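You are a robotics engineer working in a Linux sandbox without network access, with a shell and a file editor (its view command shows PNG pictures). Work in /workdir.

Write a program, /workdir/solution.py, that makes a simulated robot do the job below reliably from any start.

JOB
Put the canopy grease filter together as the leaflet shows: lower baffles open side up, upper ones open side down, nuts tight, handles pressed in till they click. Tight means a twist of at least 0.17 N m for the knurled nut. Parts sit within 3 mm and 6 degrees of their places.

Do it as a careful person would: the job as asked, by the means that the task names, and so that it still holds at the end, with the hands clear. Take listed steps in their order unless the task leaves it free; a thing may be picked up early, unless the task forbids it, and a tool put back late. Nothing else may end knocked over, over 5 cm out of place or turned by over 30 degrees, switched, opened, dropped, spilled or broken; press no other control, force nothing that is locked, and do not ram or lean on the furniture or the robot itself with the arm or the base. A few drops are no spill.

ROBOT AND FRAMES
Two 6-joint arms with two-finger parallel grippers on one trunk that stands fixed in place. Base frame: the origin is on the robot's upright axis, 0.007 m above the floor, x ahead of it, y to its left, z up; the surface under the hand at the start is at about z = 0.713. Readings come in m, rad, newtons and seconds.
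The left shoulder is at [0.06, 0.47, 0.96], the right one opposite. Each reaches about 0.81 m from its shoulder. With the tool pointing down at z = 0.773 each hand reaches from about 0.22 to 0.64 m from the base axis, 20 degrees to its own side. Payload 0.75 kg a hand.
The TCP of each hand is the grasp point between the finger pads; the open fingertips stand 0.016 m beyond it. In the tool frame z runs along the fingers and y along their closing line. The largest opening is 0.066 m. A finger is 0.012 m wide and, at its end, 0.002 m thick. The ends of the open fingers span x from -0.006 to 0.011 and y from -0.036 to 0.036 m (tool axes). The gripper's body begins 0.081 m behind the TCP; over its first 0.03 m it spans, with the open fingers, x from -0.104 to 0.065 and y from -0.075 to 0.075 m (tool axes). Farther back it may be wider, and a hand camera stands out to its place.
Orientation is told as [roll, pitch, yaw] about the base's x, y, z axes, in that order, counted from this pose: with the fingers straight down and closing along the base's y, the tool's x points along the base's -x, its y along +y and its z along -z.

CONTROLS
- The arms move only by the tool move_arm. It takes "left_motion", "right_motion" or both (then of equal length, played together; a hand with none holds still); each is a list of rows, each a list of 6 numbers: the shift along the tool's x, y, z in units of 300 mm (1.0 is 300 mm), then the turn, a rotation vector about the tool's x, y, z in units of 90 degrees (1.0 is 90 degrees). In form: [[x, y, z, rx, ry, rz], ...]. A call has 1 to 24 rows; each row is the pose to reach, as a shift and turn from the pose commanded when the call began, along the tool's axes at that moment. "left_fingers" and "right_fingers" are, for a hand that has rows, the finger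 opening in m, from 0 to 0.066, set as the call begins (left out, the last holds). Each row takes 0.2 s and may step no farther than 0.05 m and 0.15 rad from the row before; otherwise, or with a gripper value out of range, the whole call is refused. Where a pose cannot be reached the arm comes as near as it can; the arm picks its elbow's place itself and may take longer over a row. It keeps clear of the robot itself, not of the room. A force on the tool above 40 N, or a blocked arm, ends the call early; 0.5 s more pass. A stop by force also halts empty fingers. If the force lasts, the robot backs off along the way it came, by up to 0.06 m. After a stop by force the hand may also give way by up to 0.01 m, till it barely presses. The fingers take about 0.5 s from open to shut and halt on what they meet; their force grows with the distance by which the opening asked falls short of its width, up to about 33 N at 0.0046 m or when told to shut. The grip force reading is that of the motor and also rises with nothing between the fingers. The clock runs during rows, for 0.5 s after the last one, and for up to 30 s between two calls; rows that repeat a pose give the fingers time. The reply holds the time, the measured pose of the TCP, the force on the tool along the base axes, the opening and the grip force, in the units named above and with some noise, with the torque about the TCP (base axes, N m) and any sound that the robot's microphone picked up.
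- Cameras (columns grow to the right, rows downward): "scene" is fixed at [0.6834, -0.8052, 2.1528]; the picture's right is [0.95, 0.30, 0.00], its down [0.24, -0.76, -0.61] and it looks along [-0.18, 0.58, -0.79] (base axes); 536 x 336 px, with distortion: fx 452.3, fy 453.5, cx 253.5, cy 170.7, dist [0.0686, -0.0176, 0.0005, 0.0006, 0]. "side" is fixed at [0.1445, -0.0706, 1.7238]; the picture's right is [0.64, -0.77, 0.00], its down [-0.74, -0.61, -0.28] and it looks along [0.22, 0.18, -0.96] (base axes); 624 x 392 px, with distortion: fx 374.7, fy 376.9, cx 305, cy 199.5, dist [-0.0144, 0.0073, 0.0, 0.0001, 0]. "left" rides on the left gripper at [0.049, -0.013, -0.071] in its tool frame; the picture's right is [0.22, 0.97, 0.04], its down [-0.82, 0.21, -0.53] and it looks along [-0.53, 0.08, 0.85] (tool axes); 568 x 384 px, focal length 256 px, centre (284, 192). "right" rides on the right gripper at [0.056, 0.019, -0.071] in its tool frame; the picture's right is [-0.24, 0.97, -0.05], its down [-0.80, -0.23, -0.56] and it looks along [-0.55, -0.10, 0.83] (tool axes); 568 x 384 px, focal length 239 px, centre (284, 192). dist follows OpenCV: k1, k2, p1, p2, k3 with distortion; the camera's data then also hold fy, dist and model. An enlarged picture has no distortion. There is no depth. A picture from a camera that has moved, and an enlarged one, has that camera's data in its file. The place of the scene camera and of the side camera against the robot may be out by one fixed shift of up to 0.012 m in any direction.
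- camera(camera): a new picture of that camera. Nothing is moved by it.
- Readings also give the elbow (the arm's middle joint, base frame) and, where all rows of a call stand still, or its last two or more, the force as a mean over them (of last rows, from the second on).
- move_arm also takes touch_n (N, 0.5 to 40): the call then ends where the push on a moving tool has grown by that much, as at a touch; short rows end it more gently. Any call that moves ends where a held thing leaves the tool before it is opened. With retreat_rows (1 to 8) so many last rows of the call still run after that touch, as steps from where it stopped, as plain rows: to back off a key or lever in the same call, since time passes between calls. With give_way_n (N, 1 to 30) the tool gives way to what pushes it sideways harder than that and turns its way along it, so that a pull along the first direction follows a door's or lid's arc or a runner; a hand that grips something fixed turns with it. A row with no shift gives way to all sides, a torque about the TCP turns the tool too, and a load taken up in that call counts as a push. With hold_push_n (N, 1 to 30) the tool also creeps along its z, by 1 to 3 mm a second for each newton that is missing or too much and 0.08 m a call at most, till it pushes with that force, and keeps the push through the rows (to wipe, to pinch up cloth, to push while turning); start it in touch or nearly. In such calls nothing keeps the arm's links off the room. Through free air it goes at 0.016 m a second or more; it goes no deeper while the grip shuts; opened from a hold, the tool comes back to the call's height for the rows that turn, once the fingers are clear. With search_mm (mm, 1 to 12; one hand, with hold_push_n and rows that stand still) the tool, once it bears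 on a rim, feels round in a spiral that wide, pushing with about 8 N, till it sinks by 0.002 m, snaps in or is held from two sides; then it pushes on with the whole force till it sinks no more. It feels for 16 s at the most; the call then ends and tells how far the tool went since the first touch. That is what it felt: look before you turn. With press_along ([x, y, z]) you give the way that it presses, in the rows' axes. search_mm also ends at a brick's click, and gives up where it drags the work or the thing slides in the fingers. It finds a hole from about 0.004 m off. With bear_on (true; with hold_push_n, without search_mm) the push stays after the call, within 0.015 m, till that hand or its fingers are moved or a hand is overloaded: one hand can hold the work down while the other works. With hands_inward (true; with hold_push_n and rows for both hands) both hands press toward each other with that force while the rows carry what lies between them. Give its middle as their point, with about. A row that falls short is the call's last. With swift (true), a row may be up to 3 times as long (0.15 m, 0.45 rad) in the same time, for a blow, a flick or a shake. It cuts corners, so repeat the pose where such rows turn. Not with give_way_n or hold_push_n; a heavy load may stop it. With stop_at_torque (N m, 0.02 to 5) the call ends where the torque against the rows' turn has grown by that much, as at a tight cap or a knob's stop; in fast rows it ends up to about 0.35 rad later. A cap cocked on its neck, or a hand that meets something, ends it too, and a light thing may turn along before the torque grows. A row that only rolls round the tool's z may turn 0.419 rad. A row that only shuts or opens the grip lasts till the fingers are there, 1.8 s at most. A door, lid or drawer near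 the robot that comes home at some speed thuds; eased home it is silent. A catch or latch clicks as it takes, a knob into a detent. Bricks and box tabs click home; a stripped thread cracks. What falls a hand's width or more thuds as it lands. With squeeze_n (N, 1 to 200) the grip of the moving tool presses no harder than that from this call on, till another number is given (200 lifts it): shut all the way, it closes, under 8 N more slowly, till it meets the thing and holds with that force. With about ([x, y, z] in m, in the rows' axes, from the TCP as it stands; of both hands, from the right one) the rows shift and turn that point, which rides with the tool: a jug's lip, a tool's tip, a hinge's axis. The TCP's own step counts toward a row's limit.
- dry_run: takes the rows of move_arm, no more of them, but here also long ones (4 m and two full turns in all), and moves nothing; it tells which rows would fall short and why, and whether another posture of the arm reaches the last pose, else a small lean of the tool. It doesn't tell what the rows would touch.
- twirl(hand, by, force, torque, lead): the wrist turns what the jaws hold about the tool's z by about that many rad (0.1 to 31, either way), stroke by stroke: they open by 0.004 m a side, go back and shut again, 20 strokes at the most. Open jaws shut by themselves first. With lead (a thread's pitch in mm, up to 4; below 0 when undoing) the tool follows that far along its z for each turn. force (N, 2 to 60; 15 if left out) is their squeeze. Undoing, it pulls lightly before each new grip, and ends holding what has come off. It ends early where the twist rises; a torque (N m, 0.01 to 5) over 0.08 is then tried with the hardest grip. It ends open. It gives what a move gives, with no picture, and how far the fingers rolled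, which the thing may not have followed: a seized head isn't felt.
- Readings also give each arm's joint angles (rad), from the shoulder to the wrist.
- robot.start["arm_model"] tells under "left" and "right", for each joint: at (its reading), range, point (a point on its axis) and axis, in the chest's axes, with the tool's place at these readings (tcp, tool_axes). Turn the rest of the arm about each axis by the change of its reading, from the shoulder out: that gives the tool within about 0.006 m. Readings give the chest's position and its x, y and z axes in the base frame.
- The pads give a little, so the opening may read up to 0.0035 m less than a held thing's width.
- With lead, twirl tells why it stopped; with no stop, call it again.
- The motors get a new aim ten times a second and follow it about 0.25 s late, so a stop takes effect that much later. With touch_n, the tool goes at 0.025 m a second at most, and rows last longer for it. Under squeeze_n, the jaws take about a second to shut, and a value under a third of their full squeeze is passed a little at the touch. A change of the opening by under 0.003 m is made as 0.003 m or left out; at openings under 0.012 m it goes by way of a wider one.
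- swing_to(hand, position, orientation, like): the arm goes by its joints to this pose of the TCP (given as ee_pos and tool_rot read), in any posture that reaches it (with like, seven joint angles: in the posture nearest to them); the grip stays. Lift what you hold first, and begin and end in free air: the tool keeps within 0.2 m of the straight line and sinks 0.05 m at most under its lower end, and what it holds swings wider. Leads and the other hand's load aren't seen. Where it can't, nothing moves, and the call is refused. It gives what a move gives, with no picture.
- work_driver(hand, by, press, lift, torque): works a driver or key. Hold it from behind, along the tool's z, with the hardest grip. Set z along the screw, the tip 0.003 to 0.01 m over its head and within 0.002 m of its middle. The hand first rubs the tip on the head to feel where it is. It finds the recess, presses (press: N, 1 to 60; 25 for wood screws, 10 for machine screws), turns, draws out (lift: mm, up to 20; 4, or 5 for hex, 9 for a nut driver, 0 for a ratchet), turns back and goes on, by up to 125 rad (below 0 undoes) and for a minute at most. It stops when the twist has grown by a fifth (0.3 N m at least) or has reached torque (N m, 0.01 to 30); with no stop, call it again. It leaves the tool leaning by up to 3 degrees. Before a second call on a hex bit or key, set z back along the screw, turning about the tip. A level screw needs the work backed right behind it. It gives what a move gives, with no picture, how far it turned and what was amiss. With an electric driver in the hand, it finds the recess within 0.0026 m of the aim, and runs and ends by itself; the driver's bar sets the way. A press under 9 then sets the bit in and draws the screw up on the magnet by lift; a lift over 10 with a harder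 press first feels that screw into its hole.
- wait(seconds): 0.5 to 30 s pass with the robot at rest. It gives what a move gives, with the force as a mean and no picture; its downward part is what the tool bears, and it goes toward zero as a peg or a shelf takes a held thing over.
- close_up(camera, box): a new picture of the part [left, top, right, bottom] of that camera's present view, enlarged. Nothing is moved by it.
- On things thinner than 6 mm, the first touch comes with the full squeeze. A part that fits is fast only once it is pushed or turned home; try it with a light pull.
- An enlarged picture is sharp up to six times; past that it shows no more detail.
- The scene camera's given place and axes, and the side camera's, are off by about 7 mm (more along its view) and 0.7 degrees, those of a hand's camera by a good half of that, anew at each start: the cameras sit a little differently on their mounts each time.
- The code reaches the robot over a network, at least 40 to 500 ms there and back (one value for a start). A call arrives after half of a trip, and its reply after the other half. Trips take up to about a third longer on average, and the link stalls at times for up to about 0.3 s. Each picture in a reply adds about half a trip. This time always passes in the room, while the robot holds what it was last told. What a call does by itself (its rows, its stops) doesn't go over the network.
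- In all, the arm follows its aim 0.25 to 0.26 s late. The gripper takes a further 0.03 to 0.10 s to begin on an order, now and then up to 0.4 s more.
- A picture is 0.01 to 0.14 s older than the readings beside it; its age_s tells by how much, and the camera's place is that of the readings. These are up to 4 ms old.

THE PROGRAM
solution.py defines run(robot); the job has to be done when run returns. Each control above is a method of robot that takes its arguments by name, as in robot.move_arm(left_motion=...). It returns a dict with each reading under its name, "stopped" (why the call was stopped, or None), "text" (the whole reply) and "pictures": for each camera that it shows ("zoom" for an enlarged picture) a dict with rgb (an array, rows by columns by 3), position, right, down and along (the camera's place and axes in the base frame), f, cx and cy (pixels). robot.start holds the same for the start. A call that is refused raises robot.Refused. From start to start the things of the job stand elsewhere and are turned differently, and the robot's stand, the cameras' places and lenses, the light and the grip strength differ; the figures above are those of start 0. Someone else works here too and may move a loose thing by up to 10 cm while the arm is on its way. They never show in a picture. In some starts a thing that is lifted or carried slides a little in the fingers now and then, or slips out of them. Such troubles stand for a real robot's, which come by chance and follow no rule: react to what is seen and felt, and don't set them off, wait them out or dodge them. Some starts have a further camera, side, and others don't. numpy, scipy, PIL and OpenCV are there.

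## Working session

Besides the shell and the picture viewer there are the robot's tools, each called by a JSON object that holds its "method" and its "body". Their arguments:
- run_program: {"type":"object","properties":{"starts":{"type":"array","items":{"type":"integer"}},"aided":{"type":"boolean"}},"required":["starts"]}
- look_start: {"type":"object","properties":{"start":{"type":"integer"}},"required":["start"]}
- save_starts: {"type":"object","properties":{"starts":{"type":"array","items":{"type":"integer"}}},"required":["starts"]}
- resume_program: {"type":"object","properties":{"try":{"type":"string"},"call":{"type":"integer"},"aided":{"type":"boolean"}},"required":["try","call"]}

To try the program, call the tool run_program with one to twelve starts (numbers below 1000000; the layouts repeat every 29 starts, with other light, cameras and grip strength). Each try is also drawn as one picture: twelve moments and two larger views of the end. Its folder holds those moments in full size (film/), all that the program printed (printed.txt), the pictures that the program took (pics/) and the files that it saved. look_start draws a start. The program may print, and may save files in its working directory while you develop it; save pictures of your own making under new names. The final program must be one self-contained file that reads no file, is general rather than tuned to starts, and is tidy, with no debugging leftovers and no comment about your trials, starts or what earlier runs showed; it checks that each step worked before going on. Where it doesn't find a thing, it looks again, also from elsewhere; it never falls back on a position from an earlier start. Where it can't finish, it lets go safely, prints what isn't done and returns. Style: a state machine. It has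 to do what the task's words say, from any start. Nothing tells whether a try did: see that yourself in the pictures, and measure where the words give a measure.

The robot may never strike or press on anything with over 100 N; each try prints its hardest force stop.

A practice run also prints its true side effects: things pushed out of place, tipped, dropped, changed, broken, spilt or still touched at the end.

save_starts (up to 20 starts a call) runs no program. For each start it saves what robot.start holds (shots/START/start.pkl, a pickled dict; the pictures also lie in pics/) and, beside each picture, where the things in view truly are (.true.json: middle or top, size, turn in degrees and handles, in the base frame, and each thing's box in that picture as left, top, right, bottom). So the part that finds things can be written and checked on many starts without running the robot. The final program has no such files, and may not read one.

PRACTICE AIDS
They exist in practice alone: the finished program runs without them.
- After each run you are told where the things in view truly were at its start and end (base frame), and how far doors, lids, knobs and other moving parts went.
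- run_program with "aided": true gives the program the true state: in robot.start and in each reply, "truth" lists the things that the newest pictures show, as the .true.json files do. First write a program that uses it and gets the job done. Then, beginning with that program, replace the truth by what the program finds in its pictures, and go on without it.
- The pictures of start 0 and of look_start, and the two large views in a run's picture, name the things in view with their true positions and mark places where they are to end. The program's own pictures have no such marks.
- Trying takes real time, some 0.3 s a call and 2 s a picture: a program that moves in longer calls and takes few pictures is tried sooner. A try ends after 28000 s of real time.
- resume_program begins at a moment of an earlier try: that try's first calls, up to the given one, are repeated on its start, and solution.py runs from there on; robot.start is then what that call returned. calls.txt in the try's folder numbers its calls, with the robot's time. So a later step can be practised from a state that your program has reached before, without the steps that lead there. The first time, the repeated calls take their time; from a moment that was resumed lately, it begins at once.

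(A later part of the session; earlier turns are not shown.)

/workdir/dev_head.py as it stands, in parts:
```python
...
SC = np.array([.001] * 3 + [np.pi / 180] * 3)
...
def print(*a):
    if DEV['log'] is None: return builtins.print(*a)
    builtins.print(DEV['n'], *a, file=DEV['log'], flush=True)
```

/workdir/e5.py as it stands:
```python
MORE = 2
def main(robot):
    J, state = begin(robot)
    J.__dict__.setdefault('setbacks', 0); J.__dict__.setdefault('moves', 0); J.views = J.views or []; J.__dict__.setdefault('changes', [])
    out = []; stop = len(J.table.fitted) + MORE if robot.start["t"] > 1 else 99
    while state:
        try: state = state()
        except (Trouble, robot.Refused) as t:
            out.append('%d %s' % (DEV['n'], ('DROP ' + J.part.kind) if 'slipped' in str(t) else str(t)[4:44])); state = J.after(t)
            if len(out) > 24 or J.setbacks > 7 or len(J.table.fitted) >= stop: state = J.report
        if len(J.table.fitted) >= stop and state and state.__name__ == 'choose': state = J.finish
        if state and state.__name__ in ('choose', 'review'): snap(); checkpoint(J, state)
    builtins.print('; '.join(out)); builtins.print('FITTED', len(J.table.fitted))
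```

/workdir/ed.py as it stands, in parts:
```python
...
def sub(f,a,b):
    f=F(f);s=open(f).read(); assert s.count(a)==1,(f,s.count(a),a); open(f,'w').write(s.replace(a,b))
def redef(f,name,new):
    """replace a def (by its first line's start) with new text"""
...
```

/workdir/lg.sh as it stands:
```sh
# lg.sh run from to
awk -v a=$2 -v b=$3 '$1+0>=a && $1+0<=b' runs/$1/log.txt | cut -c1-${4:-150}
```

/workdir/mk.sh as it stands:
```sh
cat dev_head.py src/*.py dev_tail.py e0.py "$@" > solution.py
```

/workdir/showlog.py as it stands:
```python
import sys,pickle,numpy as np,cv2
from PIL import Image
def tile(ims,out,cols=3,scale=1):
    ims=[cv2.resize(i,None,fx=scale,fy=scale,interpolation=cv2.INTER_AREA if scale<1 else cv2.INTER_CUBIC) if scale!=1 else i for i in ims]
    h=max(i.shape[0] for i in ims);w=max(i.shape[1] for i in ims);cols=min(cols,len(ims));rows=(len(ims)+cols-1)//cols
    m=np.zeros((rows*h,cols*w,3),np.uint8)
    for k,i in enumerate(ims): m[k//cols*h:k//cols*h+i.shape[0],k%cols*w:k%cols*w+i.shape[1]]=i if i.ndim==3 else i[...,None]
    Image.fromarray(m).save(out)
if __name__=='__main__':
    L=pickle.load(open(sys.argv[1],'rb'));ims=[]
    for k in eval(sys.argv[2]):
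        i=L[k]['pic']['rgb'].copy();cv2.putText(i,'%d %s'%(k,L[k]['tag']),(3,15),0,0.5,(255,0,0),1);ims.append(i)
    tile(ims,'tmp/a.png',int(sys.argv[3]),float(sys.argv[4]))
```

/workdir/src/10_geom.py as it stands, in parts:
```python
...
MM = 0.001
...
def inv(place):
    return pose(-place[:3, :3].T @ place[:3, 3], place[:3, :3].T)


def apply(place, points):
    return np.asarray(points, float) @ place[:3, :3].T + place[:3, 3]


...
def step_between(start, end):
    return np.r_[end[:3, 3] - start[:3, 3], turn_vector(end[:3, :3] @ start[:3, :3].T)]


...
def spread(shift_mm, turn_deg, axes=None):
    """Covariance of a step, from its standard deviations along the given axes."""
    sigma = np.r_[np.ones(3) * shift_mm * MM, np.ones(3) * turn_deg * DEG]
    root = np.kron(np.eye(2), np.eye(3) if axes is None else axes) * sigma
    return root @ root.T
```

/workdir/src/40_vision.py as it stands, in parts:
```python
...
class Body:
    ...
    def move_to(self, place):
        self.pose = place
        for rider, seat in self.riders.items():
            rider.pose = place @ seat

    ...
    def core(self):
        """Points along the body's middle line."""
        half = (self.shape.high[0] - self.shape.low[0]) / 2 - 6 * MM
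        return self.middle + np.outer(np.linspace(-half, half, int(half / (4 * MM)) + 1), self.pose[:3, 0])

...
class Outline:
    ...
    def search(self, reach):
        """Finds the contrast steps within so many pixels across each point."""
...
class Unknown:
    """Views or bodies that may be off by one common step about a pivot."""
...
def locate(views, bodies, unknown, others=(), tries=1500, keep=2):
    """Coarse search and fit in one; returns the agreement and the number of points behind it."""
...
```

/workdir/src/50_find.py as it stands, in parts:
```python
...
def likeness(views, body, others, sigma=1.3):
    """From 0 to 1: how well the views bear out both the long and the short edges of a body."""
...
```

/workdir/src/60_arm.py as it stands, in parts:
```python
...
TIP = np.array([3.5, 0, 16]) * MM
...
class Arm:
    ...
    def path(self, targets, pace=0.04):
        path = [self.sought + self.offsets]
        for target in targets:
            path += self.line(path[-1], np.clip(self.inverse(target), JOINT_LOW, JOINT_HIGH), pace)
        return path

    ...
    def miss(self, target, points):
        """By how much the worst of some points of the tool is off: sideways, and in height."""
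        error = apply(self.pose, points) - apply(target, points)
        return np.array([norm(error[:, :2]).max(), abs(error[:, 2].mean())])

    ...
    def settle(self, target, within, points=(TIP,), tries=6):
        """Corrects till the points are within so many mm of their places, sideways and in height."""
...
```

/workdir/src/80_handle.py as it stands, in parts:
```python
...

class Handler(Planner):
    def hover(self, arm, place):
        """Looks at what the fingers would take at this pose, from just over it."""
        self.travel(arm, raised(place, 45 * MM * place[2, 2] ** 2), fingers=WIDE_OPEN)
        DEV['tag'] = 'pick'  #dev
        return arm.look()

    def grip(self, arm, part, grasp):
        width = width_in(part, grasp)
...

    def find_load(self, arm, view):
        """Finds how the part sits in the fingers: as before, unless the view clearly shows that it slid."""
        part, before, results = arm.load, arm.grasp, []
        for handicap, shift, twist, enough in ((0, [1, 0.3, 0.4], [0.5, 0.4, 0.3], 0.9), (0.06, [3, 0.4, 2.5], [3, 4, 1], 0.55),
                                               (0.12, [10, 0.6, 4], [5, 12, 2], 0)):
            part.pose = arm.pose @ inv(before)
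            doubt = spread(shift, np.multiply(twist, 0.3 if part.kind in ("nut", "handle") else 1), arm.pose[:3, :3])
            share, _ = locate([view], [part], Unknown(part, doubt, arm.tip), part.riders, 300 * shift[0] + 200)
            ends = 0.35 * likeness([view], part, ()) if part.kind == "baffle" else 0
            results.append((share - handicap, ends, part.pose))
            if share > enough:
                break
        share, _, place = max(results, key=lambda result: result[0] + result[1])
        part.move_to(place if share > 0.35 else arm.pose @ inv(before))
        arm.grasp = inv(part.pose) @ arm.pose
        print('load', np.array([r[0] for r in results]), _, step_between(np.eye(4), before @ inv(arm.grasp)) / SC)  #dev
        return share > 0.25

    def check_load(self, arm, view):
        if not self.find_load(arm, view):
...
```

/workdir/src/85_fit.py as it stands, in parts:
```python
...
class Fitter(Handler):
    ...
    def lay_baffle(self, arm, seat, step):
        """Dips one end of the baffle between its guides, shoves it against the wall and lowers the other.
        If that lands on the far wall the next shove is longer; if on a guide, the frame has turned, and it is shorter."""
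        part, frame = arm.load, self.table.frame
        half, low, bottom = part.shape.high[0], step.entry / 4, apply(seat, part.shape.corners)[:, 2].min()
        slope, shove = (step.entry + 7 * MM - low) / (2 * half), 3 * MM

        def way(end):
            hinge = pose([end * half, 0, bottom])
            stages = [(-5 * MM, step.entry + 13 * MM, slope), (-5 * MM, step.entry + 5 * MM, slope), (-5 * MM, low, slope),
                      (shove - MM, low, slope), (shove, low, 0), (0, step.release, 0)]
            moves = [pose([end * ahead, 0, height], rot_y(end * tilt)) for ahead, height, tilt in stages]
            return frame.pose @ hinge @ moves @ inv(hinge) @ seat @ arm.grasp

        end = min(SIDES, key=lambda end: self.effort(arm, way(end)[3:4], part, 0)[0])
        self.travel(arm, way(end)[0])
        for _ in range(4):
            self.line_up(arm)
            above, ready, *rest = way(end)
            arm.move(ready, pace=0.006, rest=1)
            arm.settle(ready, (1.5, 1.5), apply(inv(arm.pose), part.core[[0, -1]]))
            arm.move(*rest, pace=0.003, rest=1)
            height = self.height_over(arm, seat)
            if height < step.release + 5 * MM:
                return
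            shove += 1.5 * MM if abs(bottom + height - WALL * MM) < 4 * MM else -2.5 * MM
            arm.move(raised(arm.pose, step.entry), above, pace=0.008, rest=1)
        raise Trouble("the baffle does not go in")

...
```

```bash
cd /workdir && cat src/55_table.py
```

```text
WORK_LOW, WORK_HIGH, ROUGH_LEVEL = np.array([0.15, -0.47]), np.array([0.8, 0.72]), 0.72
SHOULDER, PLATE_EDGE = np.array([0.06, 0.47, 0.96]), 0.175
KIT = {"comb": 2, "block": 1, "handle": 2, "strip": 2, "baffle": 9, "nut": 4}
LEAST_LIKENESS = {"comb": 0.5, "block": 0.5, "handle": 0.57, "strip": 0.58, "baffle": 0.6, "nut": 0.64}
STANCES = {"baffle": [np.eye(4), UPSIDE_DOWN],
           "handle": [pose([0, 0, 10 * MM]), pose([0, 0, 5.7 * MM], rot_x(np.pi / 2)),
                      pose([0, 0, 11.5 * MM], rot_x(np.pi / 2))]}


def fallen_stances(kind):
    """The ways in which a part may lie on other things."""
    length = 2 * SHAPES[kind].high[0] / MM
    rolls = (0, 30, -30, 60, -60, 90, -90, 150, -150, 180)[:6 if kind in ("strip", "block") else None]
    return [resting(kind, rot_y(np.arctan2(rise, length)) @ rot_x(roll * DEG), low * MM) for roll in rolls
            for low in range(0, 50, 7) for rise in (0, 7, 14, 22, 30, 40, 52, 66) if low + rise / 2 < 50]


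class Table:
    """What lies where: the frame, the loose parts, and the fitted parts with their seats in the frame."""

    def __init__(self, frame):
        self.frame, self.level, self.parts, self.fitted = frame, frame.pose[2, 3], [], {}
        self.wall = pose([0, 0.59, 0])
        self.leaflet = pose([0.58, 0.2, 0], rot_z(-np.pi / 2))
        self.area = None

    @property
    def assembly(self):
        return [self.frame, *self.fitted]

    @property
    def bodies(self):
        return self.assembly + self.parts

    def of_kind(self, kind):
        return [part for part in self.parts if part.kind == kind]

    def missing(self, kind):
        return KIT[kind] - sum(body.kind == kind for body in self.bodies)

    def set_frame(self, place):
        self.frame.pose = pose([*place[:2, 3], self.level], rot_z(heading(place)))
        for part, seat in self.fitted.items():
            part.pose = self.frame.pose @ seat

    def beside_frame(self, points):
        """How far points lie beside the frame, seen from above; below zero over it."""
        return (np.abs(apply(inv(self.frame.pose), points)) - self.frame.shape.high)[..., :2].max(-1)

    def way_round(self, start, end):
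        """The corners by which to go round the frame instead of over it."""
        corners = apply(self.frame.pose, np.array([(-1, -1, 0), (1, -1, 0), (1, 1, 0), (-1, 1, 0)]) * (self.frame.shape.high + 0.025))
        ways = [list(way) for count in range(4) for way in itertools.permutations(corners, count)]

        def cost(way):
            points = np.linspace([start, *way], [*way, end], 30)
            risk = 1 + 8 * (self.beside_frame(points) < 0.012).mean(0)
            return (risk * norm((points[-1] - points[0])[:, :2])).sum()

        return min(ways, key=cost)

    def overlaps(self, body, others, least=6 * MM):
        return any(min(other.distance(body.core).min(), 1 if other is self.frame else body.distance(other.core).min())
                   < (MM if "handle" in (body.kind, other.kind) else least) for other in others)

    def lies_flat(self, part):
        return abs(part.bottom - self.level) < 3 * MM and np.abs(part.pose[2, :3]).max() > 0.9995

    def near(self, body):
        """The bodies that may hide some of this one."""
        return [other for other in self.bodies if other is not body and other.distance(body.core).min() < 45 * MM]

    def try_out(self, views, body, doubt, tries=0):
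        """Fits a body that may lie about there; tells how like it the best views look."""
        best, others = best_views(views, body), self.near(body)
        if len(best) < min(len(views), 2):
            return 0
        shown, unknown = [tinted(view, body.kind) for view in best], Unknown(body, doubt, body.middle)
        if tries:
            unknown.move(hunt(shown, [body], unknown, others, tries)[0])
        fit(shown, [body], [unknown], others, (3, 2, 1.2) if doubt[0, 0] > MM ** 2 else (2, 1.2), 6.0)
        if body.kind == "handle":
            fit(best, [body], [unknown], others, (2, 1.2), 6.0)
        return likeness(best, body, others)

    def lying(self, kind, evidence, views):
        """Parts of a kind that may lie as they were laid out, and how like them the views look."""
        bodies = [Body(kind, place) for stance in STANCES.get(kind, [np.eye(4)])
                  for _, place in evidence.matches(Body(kind, raised(stance, self.level)), 3 * self.missing(kind) + 8)]
        play = (3, [10, 5, 5]) if kind == "handle" else ([3, 3, 0.6], [0.2, 0.2, 2])
        return [(self.try_out(views, body, spread(*play, body.pose[:3, :3])), body, 6 * MM) for body in bodies
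                if not self.overlaps(body, self.bodies) and (self.area is None or self.room(body.core).min() > -10 * MM)]

    def fallen(self, kind, evidence, views, guesses):
        """The same for parts that may lie anyhow, by the evidence or somewhere round the guesses."""
        matches = [match for stance in fallen_stances(kind) for match in evidence.matches(Body(kind, raised(stance, self.level)), 2)]
        bodies = []
        for merit, place in sorted(matches, key=lambda match: -match[0]):
            body = Body(kind, place)
            if (merit > 0.2 and len(bodies) < 24 and self.room(body.middle) > -10 * MM
                    and sum(norm(body.middle - other.middle) < 10 * MM for other in bodies) < 8):
                bodies.append(body)
        found = [(self.try_out(views, body, spread(3, [10, 5, 5], body.pose[:3, :3])) - 0.03, body, MM) for body in bodies]
        for guess in guesses:
            for step in RANDOM.multivariate_normal(np.zeros(6), spread([35, 12, 0], [0, 4, 4]), 100):
                body = Body(kind, guess.pose @ stepped(np.eye(4), step))
                body.pose = raised(body.pose, self.level + RANDOM.uniform(5, 50) * MM - body.middle[2])
                found.append((self.try_out(views, body, spread([6, 6, 5], [10, 2, 2], body.pose[:3, :3]), 3000) - 0.06, body, MM))
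        return [item for item in found if item[1].bottom > self.level - 6 * MM
                and self.distance(item[1].core[2:-2], self.parts, room=False).min() > MM]

    def handles(self, views, low, high):
        """Handles that may lie anyhow where the views are blue, and how like them the views look."""
        if self.area is not None:
            low, high = np.clip([low, high], self.area.min(0) - 0.08, self.area.max(0) + 0.08)
        cell, corner = 4 * MM, np.r_[low, self.level]
        points = corner + cell * np.moveaxis(np.indices((np.r_[high - low, 0.09] / cell + 1).astype(int)), 0, -1)
        volume = blue_share(views, points.reshape(-1, 3)).reshape(points.shape[:3]) ** 2
        volume[volume > 0.05] *= self.distance(points[volume > 0.05], room=False) > 2 * MM
        bodies = [Body("handle", place) for place in handles_in(volume * (self.room(points) > -5 * MM), corner, cell, 14)]
        found = [(self.try_out(views, body, spread(3, [10, 5, 5], body.pose[:3, :3])) - 0.03, body, MM) for body in bodies]
        return [item for item in found if item[1].bottom > self.level - 6 * MM
                and np.median(self.distance(apply(item[1].pose, SPINE), room=False)) > 3 * MM]

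    def yellow_spots(self, views, low, high):
        """The places, on the table or on things, where a nut may lie by its colour."""
        points = np.concatenate([grid(low, high, self.level + height * MM, 3 * MM) for height in range(9, 60, 8)])
        support = np.minimum(points[:, 2] - self.level, self.distance(points - 8 * MM * UP, room=False))
        points = points[(self.room(points) > 7 * MM) & (support < 10 * MM)]
        merits = yellowness(views, points, [body for body in self.bodies if body.kind == "nut"])
        for _ in range(2 * self.missing("nut") + 3):
            if merits.max(initial=0) > 0.02:
                spot = points[merits.argmax()]
                DEV['merit'] = merits.max()  #dev
                near = norm((points - spot) * [1, 1, 0.6]) < 17 * MM
                yield np.average(points, 0, merits ** 2 * near * (points[:, 2] == spot[2]))
                merits[near] = 0

    def nuts(self, views, low, high):
        """Nuts in all the ways in which they may lie at yellow spots, and how like them the views look."""
        found = []
        for spot in self.yellow_spots(views, low, high):
            lying = spot[2] < self.level + 20 * MM
            leaning = self.distance(spot[None], room=False)[0] < 14 * MM
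            for tilt in range(0, 181, 30):
                for rotation in rot_z(np.arange(0, 360, 30 if tilt % 180 else 360) * DEG) @ rot_x(tilt * DEG):
                    body = Body("nut", pose([*spot[:2], self.level]) @ resting("nut", rotation))
                    aloft = Body("nut", shifted(body.pose, spot - body.middle))
                    body.merit = aloft.merit = DEV['merit']  #dev
                    if lying and tilt % 90 == 0:
                        found.append((self.try_out(views, body, spread([3, 3, 1], [0.3, 0.3, 12]), 300), body, MM))
                    if leaning:
                        found.append((self.try_out(views, aloft, spread(3, 10)) - 0.1, aloft, MM))
        return found

    def find(self, views, low, high, anyhow=False, guesses=(), caution=0.0):
        """Adds the parts still missing that the views show between these corners, or as guessed."""
        @functools.cache
        def evidence(tint):
            shown = [tinted(view, tint) for view in views]
            return Evidence([unexplained(view, self.bodies) for view in shown] if anyhow and not tint else shown, low, high, self.level)

        for kind in filter(self.missing, KIT):
            own = [guess for guess in guesses if guess.kind == kind]
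            found = [(self.try_out(views, body, spread([0.7, 0.4, 1], [0.5, 0.7, 0.15], body.pose[:3, :3])), body, MM)
                     for body in map(copy.copy, own)]
            if found: print('guesses', np.sort([f[0] for f in found])[::-1][:6])  #dev
            edges = evidence(kind if kind == "handle" else None)
            found += self.lying(kind, edges, views)
            if anyhow:
                by_colour = {"nut": self.nuts, "handle": self.handles}.get(kind)
                found += by_colour(views, low, high) if by_colour else self.fallen(kind, edges, views, own[-1:])
            if kind == "nut":
                found = [(share + nut_bonus(views, nut), nut, least) for share, nut, least in found if share > 0.5]
            DEV['found'] = found  #dev
            out, missing = [], self.missing(kind)  #dev
            for share, body, least in sorted(found, key=lambda item: -item[0]):
                if not self.overlaps(body, self.parts, least): out.append('%.2f' % share + ('/%.2f' % body.merit if hasattr(body, 'merit') else ''))  #dev
                if share > LEAST_LIKENESS[kind] + caution and self.missing(kind) and not self.overlaps(body, self.parts, least):
                    self.parts.append(body)
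                    if anyhow: print('found', kind, (body.middle - self.level * UP) / MM, round(heading(body.pose) / DEG), body.pose[2, :3])  #dev
            print(kind, *out[:missing], '|', *out[missing:missing + 1])  #dev

    def confirm(self, part, views, least=0.45):
        """Refines where a part lies; tells whether it is there at all."""
        before, others = part.pose, self.near(part)
        doubt = spread([2.5, 2.5, 0.6], [0.3, 0.3, 1.5]) if self.lies_flat(part) else spread([2, 2, 1], [1, 0.5, 2], part.pose[:3, :3])
        locate([tinted(view, part.kind) for view in views], [part], Unknown(part, doubt, part.middle), others, 500)
        if part.kind == "handle":
            fit(views, [part], [Unknown(part, doubt / 4, part.middle)], others, (2, 1, 0.7))
        share = likeness(views, part, others)
        if len(views) == 1 or share < .6: print('confirm', part.kind, round(share, 2), step_between(before, part.pose) / SC)  #dev
        if share < least:
            part.pose = before
        return share >= least

    def follow_frame(self, views):
        """Finds the frame anew, if the views show it."""
        best = best_views(views, self.frame, 4)
        if not best or coverage(best, self.frame.skin).mean() < 0.7:
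            return
        results, places = [], [self.frame.pose]
        for place in places:
            self.set_frame(place)
            share, _ = locate(best, self.assembly, Unknown(self.assembly, spread([6, 6, 0.5], [0.1, 0.1, 3])), self.parts)
            results.append((share, self.frame.pose))
            if share < 0.45 and len(places) == 1:
                matches = Evidence(views, WORK_LOW, WORK_HIGH, self.level).matches(Body("frame", pose(self.level * UP)), 4)
                places += [place for _, place in matches]
        share, place = max(results, key=lambda result: result[0])
        print('follow', round(share, 2), step_between(places[0], place) / SC)  #dev
        self.set_frame(place if share > 0.4 else places[0])

    def update(self, views, low, high, guesses, caution=0.0):
        """Drops the parts that the views no longer show at their places, and seeks all that are missing."""
        self.follow_frame(views)
        for part in list(self.parts):
            if coverage(views, part.core).min() > 0.6 and not self.confirm(part, best_views(views, part)):
                self.parts.remove(part)
        self.find(views, low, high, True, guesses, caution)

    def check_face(self, views, baffle):
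        """Corrects which way up a baffle lies, by all views of it so far; tells how sure that is."""
        if abs(baffle.pose[2, 2]) < 0.9:
            return 9
        for view in best_views(views, baffle, 10):
            baffle.reliefs[view.pose.tobytes()] = relief(view, baffle, self.near(baffle))
        votes = sum(np.clip((value - 0.1) / 0.06, -1.5, 1) for value in baffle.reliefs.values() if value is not None)
        if votes and (votes > 0) != baffle.upright:
            print('flip', baffle.middle, np.array([v for v in baffle.reliefs.values() if v]))  #dev
            baffle.pose = baffle.pose @ UPSIDE_DOWN
            doubt = spread([6, 1, 0.5], [0.2, 0.2, 0.5], baffle.pose[:3, :3])
            locate(best_views(views, baffle), [baffle], Unknown(baffle, doubt), self.near(baffle))
        return abs(votes)

    def shows_collar(self, view, nut):
        """Whether a close view shows a collar on top of this nut."""
        turned = Body("nut", flipped(nut) if nut.upright else nut.pose)
        share, _ = locate([view], [turned], Unknown(turned, spread([1.5, 1.5, 1], 0.3), turned.middle), tries=500)
        outline = Outline(view, turned, gap=2.0)
        support = outline.support()[np.abs(norm(outline.local[:, :2]) - COLLAR * MM) < MM]
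        return support.sum() > (1.24 - share) * len(support)

    def find_bounds(self, views):
        """Finds the foot of the wall on the left and that of the leaflet behind the parts."""
        corners = np.concatenate([body.corners for body in self.bodies])
        line = Body("line", pose(self.level * UP), Shape([box((-205, 205), (0, 0.3), (0, 0.3))], spacing=4 * MM))

        def foot(low, high, way, play):
            for _, place in Evidence(views, low, high, self.level).matches(line, 40):
                turned = wrap(heading(place) - way, np.pi)
                place = pose(place[:3, 3], rot_z(way + turned))
                x, y, _ = apply(inv(place), corners).T
                if abs(turned) < play and -0.12 < y[np.abs(x) < 0.17].max(initial=-1) < 6 * MM:
                    yield place

        x, y, _ = self.frame.pose[:3, 3]
        self.wall = next(foot((0.15, corners[:, 1].max() - 0.05), (0.9, 0.9), 0, 0.35), pose([0, corners[:, 1].max(), 0]))
        across = heading(self.wall) - np.pi / 2
        self.leaflet = next((place for place in foot((x + 0.12, -0.15), (0.9, 0.6), across, 0.07) if abs(place[1, 3] - y) < 0.13),
                            pose([corners[np.abs(corners[:, 1] - y) < 0.17, 0].max(), y, 0], rot_z(across)))
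        corners = np.r_[corners, apply(self.leaflet, [(-0.35, -0.005, 0), (0.35, -0.005, 0)])]
        self.area = cv2.convexHull(np.float32(corners[:, :2]))[:, 0]
        print("bounds", [(v[:2, 3], round(heading(v) / DEG)) for v in (self.wall, self.leaflet)])  #dev

    def inside(self, point):
        """How far a point lies within the part of the table on which the kit was laid out."""
        return cv2.pointPolygonTest(self.area, tuple(point[:2].tolist()), True)

    def room(self, points):
        """How far points stay from the wall, the leaning leaflet, and the robot's own base plate and shoulders."""
        wall = -apply(inv(self.wall), points)[..., 1]
        local = apply(inv(self.leaflet), points)
        leaflet = np.maximum(np.abs(local[..., 0]) - 0.22, 0.6 * (points[..., 2] - self.level) - 0.8 * local[..., 1])
        plate = np.maximum(points[..., 0] - PLATE_EDGE, points[..., 2] - 0.86)
        shoulder = np.hypot(points[..., 0] - SHOULDER[0], np.abs(points[..., 1]) - SHOULDER[1]) - 0.075
        return np.minimum(np.minimum(wall, leaflet), np.minimum(plate, shoulder))

    def distance(self, points, ignore=(), room=True):
        """How far points stay from the room and all things in it, up to 25 mm."""
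        result = np.minimum(self.room(points) + (not room), 25 * MM)
        x, y, z = np.moveaxis(points, -1, 0)
        for body in self.bodies:
            if body not in ignore:
                low, high = body.corners.min(0) - 25 * MM, body.corners.max(0) + 25 * MM
                near = (z < high[2]) & (y > low[1]) & (y < high[1]) & (x > low[0]) & (x < high[0])
                if near.any():
                    result[near] = np.minimum(result[near], body.distance(points[near]))
        return result

    def clearance(self, places, opening, ignore=()):
        """How much room a hand has at each of these poses; it needs more, the farther from its fingertips."""
        if len(places) > 1000:
            return np.concatenate([self.clearance(half, opening, ignore) for half in np.array_split(places, 2)])
        points = carried(places, HULL + opening * HULL_OPENING)
        above_table = np.where(HULL_OPENING[:, 1] == 0, points[..., 2] - self.level, 1)
        return (np.minimum(self.distance(points, ignore), above_table) - 0.04 * (TIP[2] - HULL[:, 2])).min(-1)

    def free_spots(self, part, up, count=40000):
        """Poses at which the part, with this direction of it upright, would lie clear of all else; and by how much.
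        Where room is scarce it may stick out a little from where the kit was laid out."""
        cell, low = 2 * MM, self.area.min(0) - 0.2
        lying, found = Body(part.kind, resting(part.kind, righting(up))), []
        for overhang in (0, 0, 0, 10 * MM, 20 * MM, 20 * MM, 30 * MM, 30 * MM):
            free = np.zeros(((np.ptp(self.area, axis=0) + 0.4) / cell).astype(int)[::-1], np.uint8)
            cv2.fillConvexPoly(free, np.int32((self.area - low) / cell), 1)
            cv2.polylines(free, [np.int32((self.area - low) / cell)], True, 1, 1 + int(2 * overhang / cell))
            for body in self.bodies:
                if body is not part and body not in part.riders:
                    cv2.fillConvexPoly(free, cv2.convexHull(np.int32((body.corners[:, :2] - low) / cell)), 0)
            spots = np.c_[RANDOM.uniform(self.area.min(0), self.area.max(0), (count, 2)), np.full(count, self.level)]
            places = pose(spots, rot_z(RANDOM.uniform(-np.pi, np.pi, count)))
            distances = cv2.distanceTransform(free, cv2.DIST_L2, 3) * cell
            for points in (lying.corners, np.r_[lying.skin, lying.core]):
                points = carried(places, points)
                column, row = np.moveaxis((points[..., :2] - low) / cell, -1, 0).astype(int)
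                room = np.minimum(distances[row, column], self.room(points)).min(1)
                places, room = places[room > 5 * MM], room[room > 5 * MM]
            found.append((places @ lying.pose, room))
            if sum(len(room) for _, room in found) > 200:
                break
        return map(np.concatenate, zip(*found))
```

```bash
cd /workdir && ls runs | tail -50 | tr '\n' ' '; df -h . | tail -1; cat lp.sh g.sh; sh g.sh 057/51 94 104 | cut -c1-200
```

```text
051_start148 051_start149 051_start150 051_start151 051_start153 051_start156 051_start158 051_start159 052_start158 053_start148 054_start147 054_start152 054_start154 054_start155 054_start157 054_start160 054_start161 054_start162 054_start163 054_start164 055_start161 055_start20 055_start21 055_start22 055_start23 055_start24 055_start25 055_start26 055_start27 055_start28 056_start26 057_start47 057_start49 057_start50 057_start51 057_start52 057_start53 057_start54 057_start55 057_start56 057_start57 058_start50 059_start50 060_start53 061_start50 062_start50 063_start50 064_start50 065_start50 066_start49 /dev/vda        252G  8.7G   73G  11% /
# lp.sh run/start [pattern] : compact log
grep -E "${2:-==|pins|Setback|<|inspect|Not done|put tog}" runs/$(echo $1 | sed 's/\//_start/')/log.txt | sed 's/np.float64//g;s/\(\.[0-9]\)[0-9]*/\1/g;s/  */ /g;s/\[ /[/g;s/ \]/]/g' | cut -c1-${3:-150}
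# g.sh 047/118 from to [exclude] [width]
sh lg.sh $(echo $1 | sed 's/\//_start/') $2 $3 | sed 's/np.float64//g;s/\(\.[0-9][0-9]\)[0-9]*/\1/g;s/  */ /g;s/\[ /[/g;s/ \]/]/g' | grep -E -v "^[0-9]* (frame|side|follow|${4:-zzz})" | cut -c1-${5:-130}
94 take right baffle room 15.8 (2, array([2.07, 0.9])) (0, array([1.71, 0.66])) w 29.4 4.4 [1.46 0.7 0.45 0.22 0.1 -0.13]
96 load [0.37 0.33 0.23] 0.05 [-0.26 -0.04 0.16 0.45 0.23 0.84]
99 load [0.41 0.44 0.43] 0.24 [-10.39 0.31 -3.01 0.27 -5.39 -0.98]
102 lower (1, array([1.46, 0.48])) [-0.39 2.9 3.95 -0.39 1.53 2.93] 3.0
103 load [0.36 0.43 0.38] 0.22 [0.61 0.52 5.15 1.47 7.12 -0.12]
103 in [-2. 2.55 21.35 -0.35 1.19 -3.71]
```

```bash
cd /workdir && cat > /tmp/ls.py <<'E'
import glob,re,numpy as np,collections
D=collections.defaultdict(list)
for f in sorted(glob.glob('runs/05[1457]_*/log.txt')):
    kind=None;first=False
    for l in open(f):
        m=re.match(r'(\d+) take \w+ (\w+)',l)
        if m: kind=m.group(2);first=True
        m=re.match(r'(\d+) load \[([^\]]*)\] (\S+)',l)
        if m:
            v=np.array(m.group(2).split(),float); 
            D[kind,first].append((v.max(),float(m.group(3)),f[5:-8],m.group(1))); first=False
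for k,v in sorted(D.items()):
    a=np.array([x[0] for x in v]); print(k,len(a),np.percentile(a,[1,5,25,50]).round(2), [(x[0],round(x[1],2),x[2][:3]+'/'+x[2][9:],x[3]) for x in sorted(v)[:8]])
a=np.array([x[1] for x in D['baffle',True]]); print(np.percentile(a,[0.5,1,2,5,25,50]), sorted(a)[:10])
E
python /tmp/ls.py
```

```text
('baffle', False) 906 [0.59 0.7  0.77 0.81] [(np.float64(0.39), 0.1, '057/51', '123'), (np.float64(0.4), 0.22, '057/51', '108'), (np.float64(0.43), 0.22, '057/51', '103'), (np.float64(0.44), 0.24, '057/51', '99'), (np.float64(0.47), 0.23, '057/51', '113'), (np.float64(0.48), 0.24, '057/51', '119'), (np.float64(0.5), 0.22, '057/51', '105'), (np.float64(0.51), 0.22, '057/51', '110')]
('baffle', True) 468 [0.64 0.69 0.77 0.82] [(np.float64(0.37), 0.06, '057/51', '96'), (np.float64(0.58), 0.22, '057/53', '122'), (np.float64(0.63), 0.26, '054/162', '120'), (np.float64(0.64), 0.25, '055/22', '129'), (np.float64(0.64), 0.26, '057/52', '127'), (np.float64(0.64), 0.27, '057/50', '462'), (np.float64(0.65), 0.27, '055/28', '179'), (np.float64(0.66), 0.27, '051/149', '133')]
('block', False) 6 [0.73 0.74 0.79 0.88] [(np.float64(0.73), 0.0, '051/150', '72'), (np.float64(0.77), 0.0, '054/164', '76'), (np.float64(0.84), 0.0, '051/156', '74'), (np.float64(0.92), 0.0, '054/157', '642'), (np.float64(0.95), 0.0, '054/160', '76'), (np.float64(0.97), 0.0, '051/151', '87')]
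('block', True) 6 [0.61 0.62 0.71 0.85] [(np.float64(0.61), 0.0, '051/150', '70'), (np.float64(0.66), 0.0, '054/157', '640'), (np.float64(0.85), 0.0, '051/156', '72'), (np.float64(0.85), 0.0, '054/164', '74'), (np.float64(0.95), 0.0, '054/160', '74'), (np.float64(0.97), 0.0, '051/151', '85')]
('comb', False) 365 [0.51 0.63 0.7  0.75] [(np.float64(0.41), 0.0, '057/53', '389'), (np.float64(0.46), 0.0, '057/53', '393'), (np.float64(0.5), 0.0, '057/53', '249'), (np.float64(0.51), 0.0, '057/53', '244'), (np.float64(0.51), 0.0, '057/53', '253'), (np.float64(0.53), 0.0, '057/52', '300'), (np.float64(0.59), 0.0, '057/52', '276'), (np.float64(0.6), 0.0, '054/157', '295')]
('comb', True) 141 [0.49 0.61 0.73 0.76] [(np.float64(0.4), 0.0, '057/52', '298'), (np.float64(0.47), 0.0, '057/53', '240'), (np.float64(0.51), 0.0, '051/158', '279'), (np.float64(0.53), 0.0, '055/23', '261'), (np.float64(0.57), 0.0, '055/161', '317'), (np.float64(0.6), 0.0, '055/161', '281'), (np.float64(0.61), 0.0, '054/154', '362'), (np.float64(0.61), 0.0, '054/161', '257')]
('handle', False) 47 [0.29 0.64 0.7  0.73] [(np.float64(0.22), 0.0, '057/49', '509'), (np.float64(0.37), 0.0, '055/20', '531'), (np.float64(0.63), 0.0, '051/158', '1116'), (np.float64(0.65), 0.0, '051/158', '1011'), (np.float64(0.65), 0.0, '051/158', '995'), (np.float64(0.66), 0.0, '055/23', '902'), (np.float64(0.67), 0.0, '051/158', '1258'), (np.float64(0.67), 0.0, '054/157', '1141')]
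('handle', True) 111 [0.39 0.6  0.67 0.73] [(np.float64(0.24), 0.0, '057/49', '506'), (np.float64(0.38), 0.0, '055/20', '529'), (np.float64(0.5), 0.0, '051/153', '967'), (np.float64(0.55), 0.0, '054/160', '913'), (np.float64(0.56), 0.0, '051/146', '1186'), (np.float64(0.59), 0.0, '055/27', '955'), (np.float64(0.6), 0.0, '051/146', '1213'), (np.float64(0.6), 0.0, '055/21', '994')]
('nut', False) 483 [0.53 0.74 0.81 0.85] [(np.float64(0.45), 0.0, '055/28', '797'), (np.float64(0.48), 0.0, '055/28', '786'), (np.float64(0.48), 0.0, '055/28', '808'), (np.float64(0.52), 0.0, '055/28', '782'), (np.float64(0.53), 0.0, '055/28', '793'), (np.float64(0.53), 0.0, '055/28', '820'), (np.float64(0.55), 0.0, '055/28', '804'), (np.float64(0.55), 0.0, '055/28', '815')]
('nut', True) 312 [0.58 0.77 0.85 0.88] [(np.float64(0.5), 0.0, '054/147', '273'), (np.float64(0.51), 0.0, '055/24', '571'), (np.float64(0.55), 0.0, '051/156', '293'), (np.float64(0.58), 0.0, '055/21', '491'), (np.float64(0.6), 0.0, '051/149', '684'), (np.float64(0.68), 0.0, '057/52', '575'), (np.float64(0.72), 0.0, '055/23', '550'), (np.float64(0.73), 0.0, '054/154', '668')]
('strip', False) 301 [0.7  0.73 0.8  0.84] [(np.float64(0.65), 0.0, '057/54', '433'), (np.float64(0.68), 0.0, '057/50', '653'), (np.float64(0.7), 0.0, '057/51', '470'), (np.float64(0.7), 0.0, '057/54', '426'), (np.float64(0.71), 0.0, '051/153', '553'), (np.float64(0.71), 0.0, '055/27', '504'), (np.float64(0.71), 0.0, '057/54', '431'), (np.float64(0.72), 0.0, '057/50', '651')]
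('strip', True) 89 [0.79 0.81 0.85 0.89] [(np.float64(0.78), 0.0, '054/157', '515'), (np.float64(0.79), 0.0, '057/54', '422'), (np.float64(0.8), 0.0, '054/152', '631'), (np.float64(0.81), 0.0, '055/27', '489'), (np.float64(0.81), 0.0, '055/28', '547'), (np.float64(0.81), 0.0, '057/51', '466'), (np.float64(0.82), 0.0, '055/26', '594'), (np.float64(0.83), 0.0, '051/145', '526')]
[0.         0.         0.14066755 0.24147001 0.28024006 0.29308722] [np.float64(0.0), np.float64(0.0), np.float64(0.0), np.float64(0.0), np.float64(0.0), np.float64(0.0), np.float64(0.0), np.float64(0.0), np.float64(0.05798123552560054), np.float64(0.11508103551862513)]
```

```bash
cd /workdir && cat xv.py | head -60; cat dev_head.py | head -80; cat e0.py; ls runs/057_start51/ck | sort -n | head -5; ls runs/057_start51/ runs/057_start51/pics | head -30
```

```text
import glob,sys
for f in ['dev_head.py']+sorted(glob.glob('src/*.py')): exec(compile(open(f).read(),f,'exec'))
import json
from showlog import tile
def rundir(r): return sorted(glob.glob(f'runs/{r}*' if '_' not in str(r) else f'runs/{r}'))[-1]
import functools
@functools.lru_cache(4)
def record(r):
    R=pickle.load(open(rundir(r)+'/rec.pkl','rb'));fs=sorted(glob.glob(rundir(r)+'/pics/*_zoom.png'),key=lambda f:int(f.split('/')[-1].split('_')[0]))
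    ns=[c[0] for c in R['calls'] if c[1]=='close_up'];R['files']=dict(zip(ns,fs[-len(ns):]));return R
def loadview(r,s):
    f=record(r)['files'][s['n']][:-4];p=json.load(open(f+'.json'));p['rgb']=cv2.imread(f+'.png')[...,::-1];v=View(p,s['pose']);v.n=s['n'];v.cam=s['cam']
    v.free=cv2.resize(np.unpackbits(s['free'],1)[:,:v.size[0]//4],tuple(v.size),interpolation=cv2.INTER_NEAREST);return v
def draw(view,bodies,text='',s=1,labels=None):
    im=cv2.resize(view.rgb,None,fx=s,fy=s,interpolation=cv2.INTER_CUBIC)
    fr=cv2.resize(view.free,None,fx=s,fy=s,interpolation=cv2.INTER_NEAREST)
    im[(fr==0)]=np.minimum(im[fr==0].astype(int)+[0,0,40],255)
    for k,b in enumerate(bodies):
        o=Outline(view,b,bodies,3.0)
        for p,g in zip(o.pixels,o.support()):
            x,y=((p+.5)*s).astype(int);im[y:y+1,x:x+1]=(0,255,0) if g>.5 else (255,0,0)
        if labels and len(o): cv2.putText(im,labels[k],tuple((o.pixels.mean(0)*s).astype(int).tolist()),0,0.4,(0,0,255),1)
    cv2.putText(im,text,(3,15),0,0.5,(255,0,255),1);return im
import os
os.environ['OPENBLAS_NUM_THREADS'] = '1'
import builtins, pickle, time, traceback
import numpy as np
np.set_printoptions(precision=2, suppress=True, linewidth=200)
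SC = np.array([.001] * 3 + [np.pi / 180] * 3)
DEV = dict(n=0, log=None, view=None, bodies=lambda: [], snaps=[], calls=[])
def print(*a):
    if DEV['log'] is None: return builtins.print(*a)
    builtins.print(DEV['n'], *a, file=DEV['log'], flush=True)
RESUME = None
def checkpoint(J, state):
    J.views = []
    for a in J.arms: a.masks = {}; a.lens.rgb = a.lens.tone = None
    keep = [(b, b.shape) for b in J.table.bodies]
    for b, _ in keep: b.shape = None
    os.makedirs('ck', exist_ok=True)
    class P(pickle.Pickler):
        def persistent_id(s, o):
            if isinstance(o, type) and o.__name__ in globals() and globals()[o.__name__] is o and o.__module__ == Job.__module__: return o.__name__
    import gzip
    P(gzip.open('ck/%d.pkl' % (DEV['n'] + DEV.get('n0', 0)), 'wb', 1)).dump((J, state.__name__))
    for b, s in keep: b.shape = s
def restore(f):
    import gzip
    class U(pickle.Unpickler):
        def persistent_load(s, n): return type('S', (), dict(__new__=lambda c, *a: object.__new__(c))) if n == 'Step' else globals()[n]
    J, name = U(gzip.open(f)).load()
    for b in J.table.bodies + [J.part or J.table.frame]: b.shape = SHAPES[b.kind]; b.__dict__.setdefault('reliefs', {}); b.__dict__.setdefault('clicked', False)
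    J.__dict__.setdefault('misses', [])
    DEV['J'] = J
    J.step = next((s for s in STEPS if len(J.free_seats(s))), None)
    for a in J.arms: a.__dict__.setdefault('last_load', None)
    DEV['bodies'] = lambda: J.table.bodies; DEV['n0'] = int(f.split('/')[-1][:-4])
    return J, getattr(J, name)
def begin(robot):
    if robot.start['t'] > 1: return restore(open('/workdir/resume.txt').read().strip())
    J = DEV['J'] = Job(robot); return J, J.prepare
def st(arm, t=''):
    r = arm.reply; n = arm.name
    print(t, 'tip', apply(inv(DEV['J'].table.frame.pose) @ arm.pose, [0, 0, .016]) / MM, 'F', r[n + '_ft_force'], 'T', r[n + '_wrist_torque'], 'w', r[n + '_grip_width'], r[n + '_grip_force'], 'roll', round(arm.readings[5], 2))
def begin(robot):
    if robot.start['t'] > 1:
        best = None
        for f in open('/workdir/resume.txt').read().split():
            J, s = restore(f)
            d = sum(norm(a.forward(a.readings)[:3, 3] - robot.start[a.name + '_ee_pos']) for a in J.arms)
            if best is None or d < best[0]: best = d, f
        print('resume', best)
        return restore(best[1])
    J = DEV['J'] = Job(robot); return J, J.prepare
def loosen_test(J, arm, nut, seat, friction):
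    if not DEV.get('loosen'): return
    DEV['loosen'] -= 1
    J.regrip_nut(arm, nut, seat, 0.8 * TIP[0])
    for sign, count in ((1, 30), (-1, 8)):
        T = []; q = arm.joints[5]
        for k in range(count):
            arm.roll(0.05 if sign > 0 else -0.02); T.append((arm.twist, arm.joints[5] - q))
        print('test', sign, np.array(T).T)
    J.pull_tight(arm, friction)
def peek(J, arm, seat):
    if not DEV.get('peek'): return
    v = arm.look(); before = J.table.frame.pose; J.sees_frame(v); out = []
    for h in (0, 5.3):
        b = Body(arm.load.kind, J.table.frame.pose @ raised(seat, h * MM))
        s, _ = locate([v], [b], Unknown(b, spread([1, 1, .4], [.2, .2, .3])), (), 500)
        out.append((s, J.misfit(b, seat).mean(0) / MM))
    print('peek', max(out, key=lambda o: o[0])[1], np.array([o[0] for o in out]), 'hand', apply(inv(J.table.frame.pose @ seat), arm.tip) / MM)
    J.table.set_frame(before)
61.pkl
86.pkl
127.pkl
141.pkl
167.pkl
runs/057_start51/:
calls.txt
ck
film
film.png
log.txt
pics
printed.txt
rec.pkl
solution.py

runs/057_start51/pics:
000_left.json
000_left.png
000_right.json
000_right.png
000_scene.json
000_scene.png
000_side.json
000_side.png
004_zoom.json
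004_zoom.png
006_zoom.json
006_zoom.png
007_zoom.json
007_zoom.png
008_zoom.json
008_zoom.png
011_zoom.json
011_zoom.png
```

```bash
cd /workdir && cp -r src old/src_066 && cat > /tmp/e.py <<'E'
import sys; sys.path.insert(0,'.')
from ed import *
redef('80','find_load','''    def find_load(self, arm, view):
        """Finds how the part sits in the fingers: as before, unless the view clearly shows that it slid."""
        part, before, results = arm.load, arm.grasp, []
        small = part.kind in ("nut", "handle")
        for handicap, shift, twist, enough in SLIDES[:3] if small else SLIDES:
            part.pose = arm.pose @ inv(before)
            axes = part.pose if shift[0] > 10 else arm.pose
            doubt = spread(shift, np.multiply(twist, 0.3 if small else 1), axes[:3, :3])
            share, _ = locate([view], [part], Unknown(part, doubt, arm.tip), part.riders, 300 * shift[0] + 200)
            ends = 0.35 * likeness([view], part, ()) if part.kind == "baffle" else 0
            results.append((share - handicap, ends, part.pose))
            if share > enough:
                break
        share, _, place = max(results, key=lambda result: result[0] + result[1])
        part.move_to(place if share > 0.35 else arm.pose @ inv(before))
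        arm.grasp = inv(part.pose) @ arm.pose
        print('load', np.array([r[0] for r in results]), _, step_between(np.eye(4), before @ inv(arm.grasp)) / SC)  #dev
        return share > (0.42 if part.kind == "baffle" else 0.25)
''')
sub('80','''class Handler(Planner):''','''# Ever wider searches for a part in the fingers: the handicap of what is found, how far it may have
# slid (mm) and turned (degrees), and the agreement with the picture that ends the search.
SLIDES = ((0, [1, 0.3, 0.4], [0.5, 0.4, 0.3], 0.9), (0.06, [3, 0.4, 2.5], [3, 4, 1], 0.55),
          (0.12, [10, 0.6, 4], [5, 12, 2], 0.58), (0.15, [50, 0.6, 1.5], [2, 5, 2], 0))


class Handler(Planner):''')
sub('85','''            arm.settle(ready, (1.5, 1.5), apply(inv(arm.pose), part.core[[0, -1]]))
''','''            arm.settle(ready, (1.5, 1.5), apply(inv(arm.pose), part.core[[0, -1]]))
            if arm.miss(ready, [TIP]).max() > 8 * MM:
                break
''')
E
cat ed.py; python /tmp/e.py; sed -i 's/^MORE = 2/MORE = 1/' e5.py; sh mk.sh e5.py; echo /workdir/runs/057_start51/ck/86.pkl > resume.txt
```

```text
import glob
def F(n): return glob.glob(f'src/{n}_*.py')[0] if isinstance(n,int) else n
def sub(f,a,b):
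    f=F(f);s=open(f).read(); assert s.count(a)==1,(f,s.count(a),a); open(f,'w').write(s.replace(a,b))
def redef(f,name,new):
    """replace a def (by its first line's start) with new text"""
    f=F(f);L=open(f).read().split('\n');i=[k for k,l in enumerate(L) if l.lstrip().startswith('def %s('%name)];assert len(i)==1,(name,i);i=i[0]
    ind=len(L[i])-len(L[i].lstrip());j=i+1
    while j<len(L) and (not L[j].strip() or len(L[j])-len(L[j].lstrip())>ind): j+=1
    k=j
    while not L[j-1].strip(): j-=1
    L[i:(j if new else k)]=new.strip('\n').split('\n') if new else [];open(f,'w').write('\n'.join(L))Traceback (most recent call last):
  File "/tmp/e.py", line 3, in <module>
    redef('80','find_load','''    def find_load(self, arm, view):
    ~~~~~^^^^^^^^^^^^^^^^^^^^^^^^^^^^^^^^^^^^^^^^^^^^^^^^^^^^^^^^
            """Finds how the part sits in the fingers: as before, unless the view clearly shows that it slid."""
            ^^^^^^^^^^^^^^^^^^^^^^^^^^^^^^^^^^^^^^^^^^^^^^^^^^^^^^^^^^^^^^^^^^^^^^^^^^^^^^^^^^^^^^^^^^^^^^^^^^^^
    ...<15 lines>...
            return share > (0.42 if part.kind == "baffle" else 0.25)
            ^^^^^^^^^^^^^^^^^^^^^^^^^^^^^^^^^^^^^^^^^^^^^^^^^^^^^^^^
    ''')
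    ^^^^
  File "/workdir/ed.py", line 7, in redef
    f=F(f);L=open(f).read().split('\n');i=[k for k,l in enumerate(L) if l.lstrip().startswith('def %s('%name)];assert len(i)==1,(name,i);i=i[0]
             ~~~~^^^
FileNotFoundError: [Errno 2] No such file or directory: '80'
```

```bash
cd /workdir && sed -i "s/('80'/(80/;s/('85'/(85/" /tmp/e.py && python /tmp/e.py && sh mk.sh e5.py && cat resume.txt
```

```text
/workdir/runs/057_start51/ck/86.pkl
```

{"method": "resume_program", "body": {"try": "057_start51", "call": 86}}

```text
start 51: the program ran to its end; ended at 208 s after 42 calls; force stops 0; side effects: none; picture: runs/067_start51/film.png
truly, at the start (base frame, m): 
truly, at the end (base frame, m): 

FITTED 2
calls 42 real 48 cpu 3
```

```bash
cd /workdir && sh lp.sh 067/51 '.' 170
```

```text
0 resume ((0.0), '/workdir/runs/057_start51/ck/86.pkl')
0 == fetch lower baffles 1.7 right [0.3 -0.2] [0. 0. 9.] [-0.1 0. -0.9]
3 confirm baffle 0.8 [0.0 -0.4 0.1 0.1 0.1 0.0]
8 take right baffle room 15.8 (2, array([1.5, 0.3])) (0, array([0.9, 0.2])) w 29.4 2.7 [0.9 0.1 0.2 -0.0 -0.0 -0.1]
10 load [0.3 0.3 0.2 0.7] 0.3 [-82.3 -1.0 0.6 1.9 -0.2 0.9]
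10 draw out 13.5 [15.7 15.7 15.7 14.7 15.7]
11 spot 200 1.9 [0.3 -0.2]
13 load [0.9] 0.3 [0. -0.0 -0.1 0.0 -0.0 0.0]
16 == fetch lower baffles 1.7 right [0.3 -0.2] [0. 0. 9.] [-0.1 0. -0.9]
18 confirm baffle 0.8 [-1.0 -0.1 -0. 0.3 -0.2 1.0]
22 take right baffle room 15.8 (1, array([1.8, 0.7])) (0, array([1.6, 0.2])) w 29.2 2.9 [-0.0 -1.2 -0.2 -0.3 0.0 -0.4]
24 load [0.9] 0.3 [0.3 0.3 -0.6 0.8 -0.1 -0.5]
27 load [0.8 0.8] 0.2 [-0.0 0.0 0.0 0.2 0.0 -0.0]
27 frame 0.7 696 [-0.1 -0.8 -0.5 0.2 -0.0 -0.1] [-0.0 0.2 0.5 0.0 0.0 0.0] [0.8 400.]
32 lower (3, array([1.2 , 1.1])) [-0.7 -1.5 0.5 -0.7 -0.9 1.5] 2.0
33 load [0.9] 0.3 [-0.2 0.0 0.0 0.1 0.0 0.0]
33 in [-0.5 -1.2 1.3 -0.5 -0.9 1.8]
37 frame 0.8 1262 [0.1 -0.4 -0.1 -0.0 -0.1 -0.2] [-0.0 0.0 0.0 -0.0 -0.0 -0.0] [0.8 1099.]
39 frame 0.8 1355 [-0.6 0.3 -0.0 0.0 -0.0 0.2] [-0.0 0.0 0.1 -0.0 -0. -0.0] [0.8 1062.]
41 frame 0.7 962 [-0.1 -0.2 0.4 0.0 -0.0 0.0] [0.0 -0.0 -0.0 0.0 -0.0 -0.0] [0.8 561.]
41 perch [0. -0.3 -0.3 -0.3 -0.3 -0.3 -0.3]
41 inspect baffle 0.7 0 [-0.3 -0.3 -0.1 -0.3 -0.0 -0.1] -0.4
42 Not done: 3 of the lower baffles, 2 of the combs, 4 of the upper baffles, 2 of the clamp strips, 4 of the nuts, 2 of the handles
```

```bash
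cd /workdir && grep -l "does not click" runs/*/log.txt; grep -c "strip has slipped" runs/0[45]*/log.txt | grep -v ':0'; ls runs/0[45]*/log.txt | wc -l
```

```text
runs/028_start8/log.txt
runs/051_start158/log.txt
runs/051_start158/log.txt:1
runs/054_start157/log.txt:1
runs/056_start26/log.txt:1
67
```

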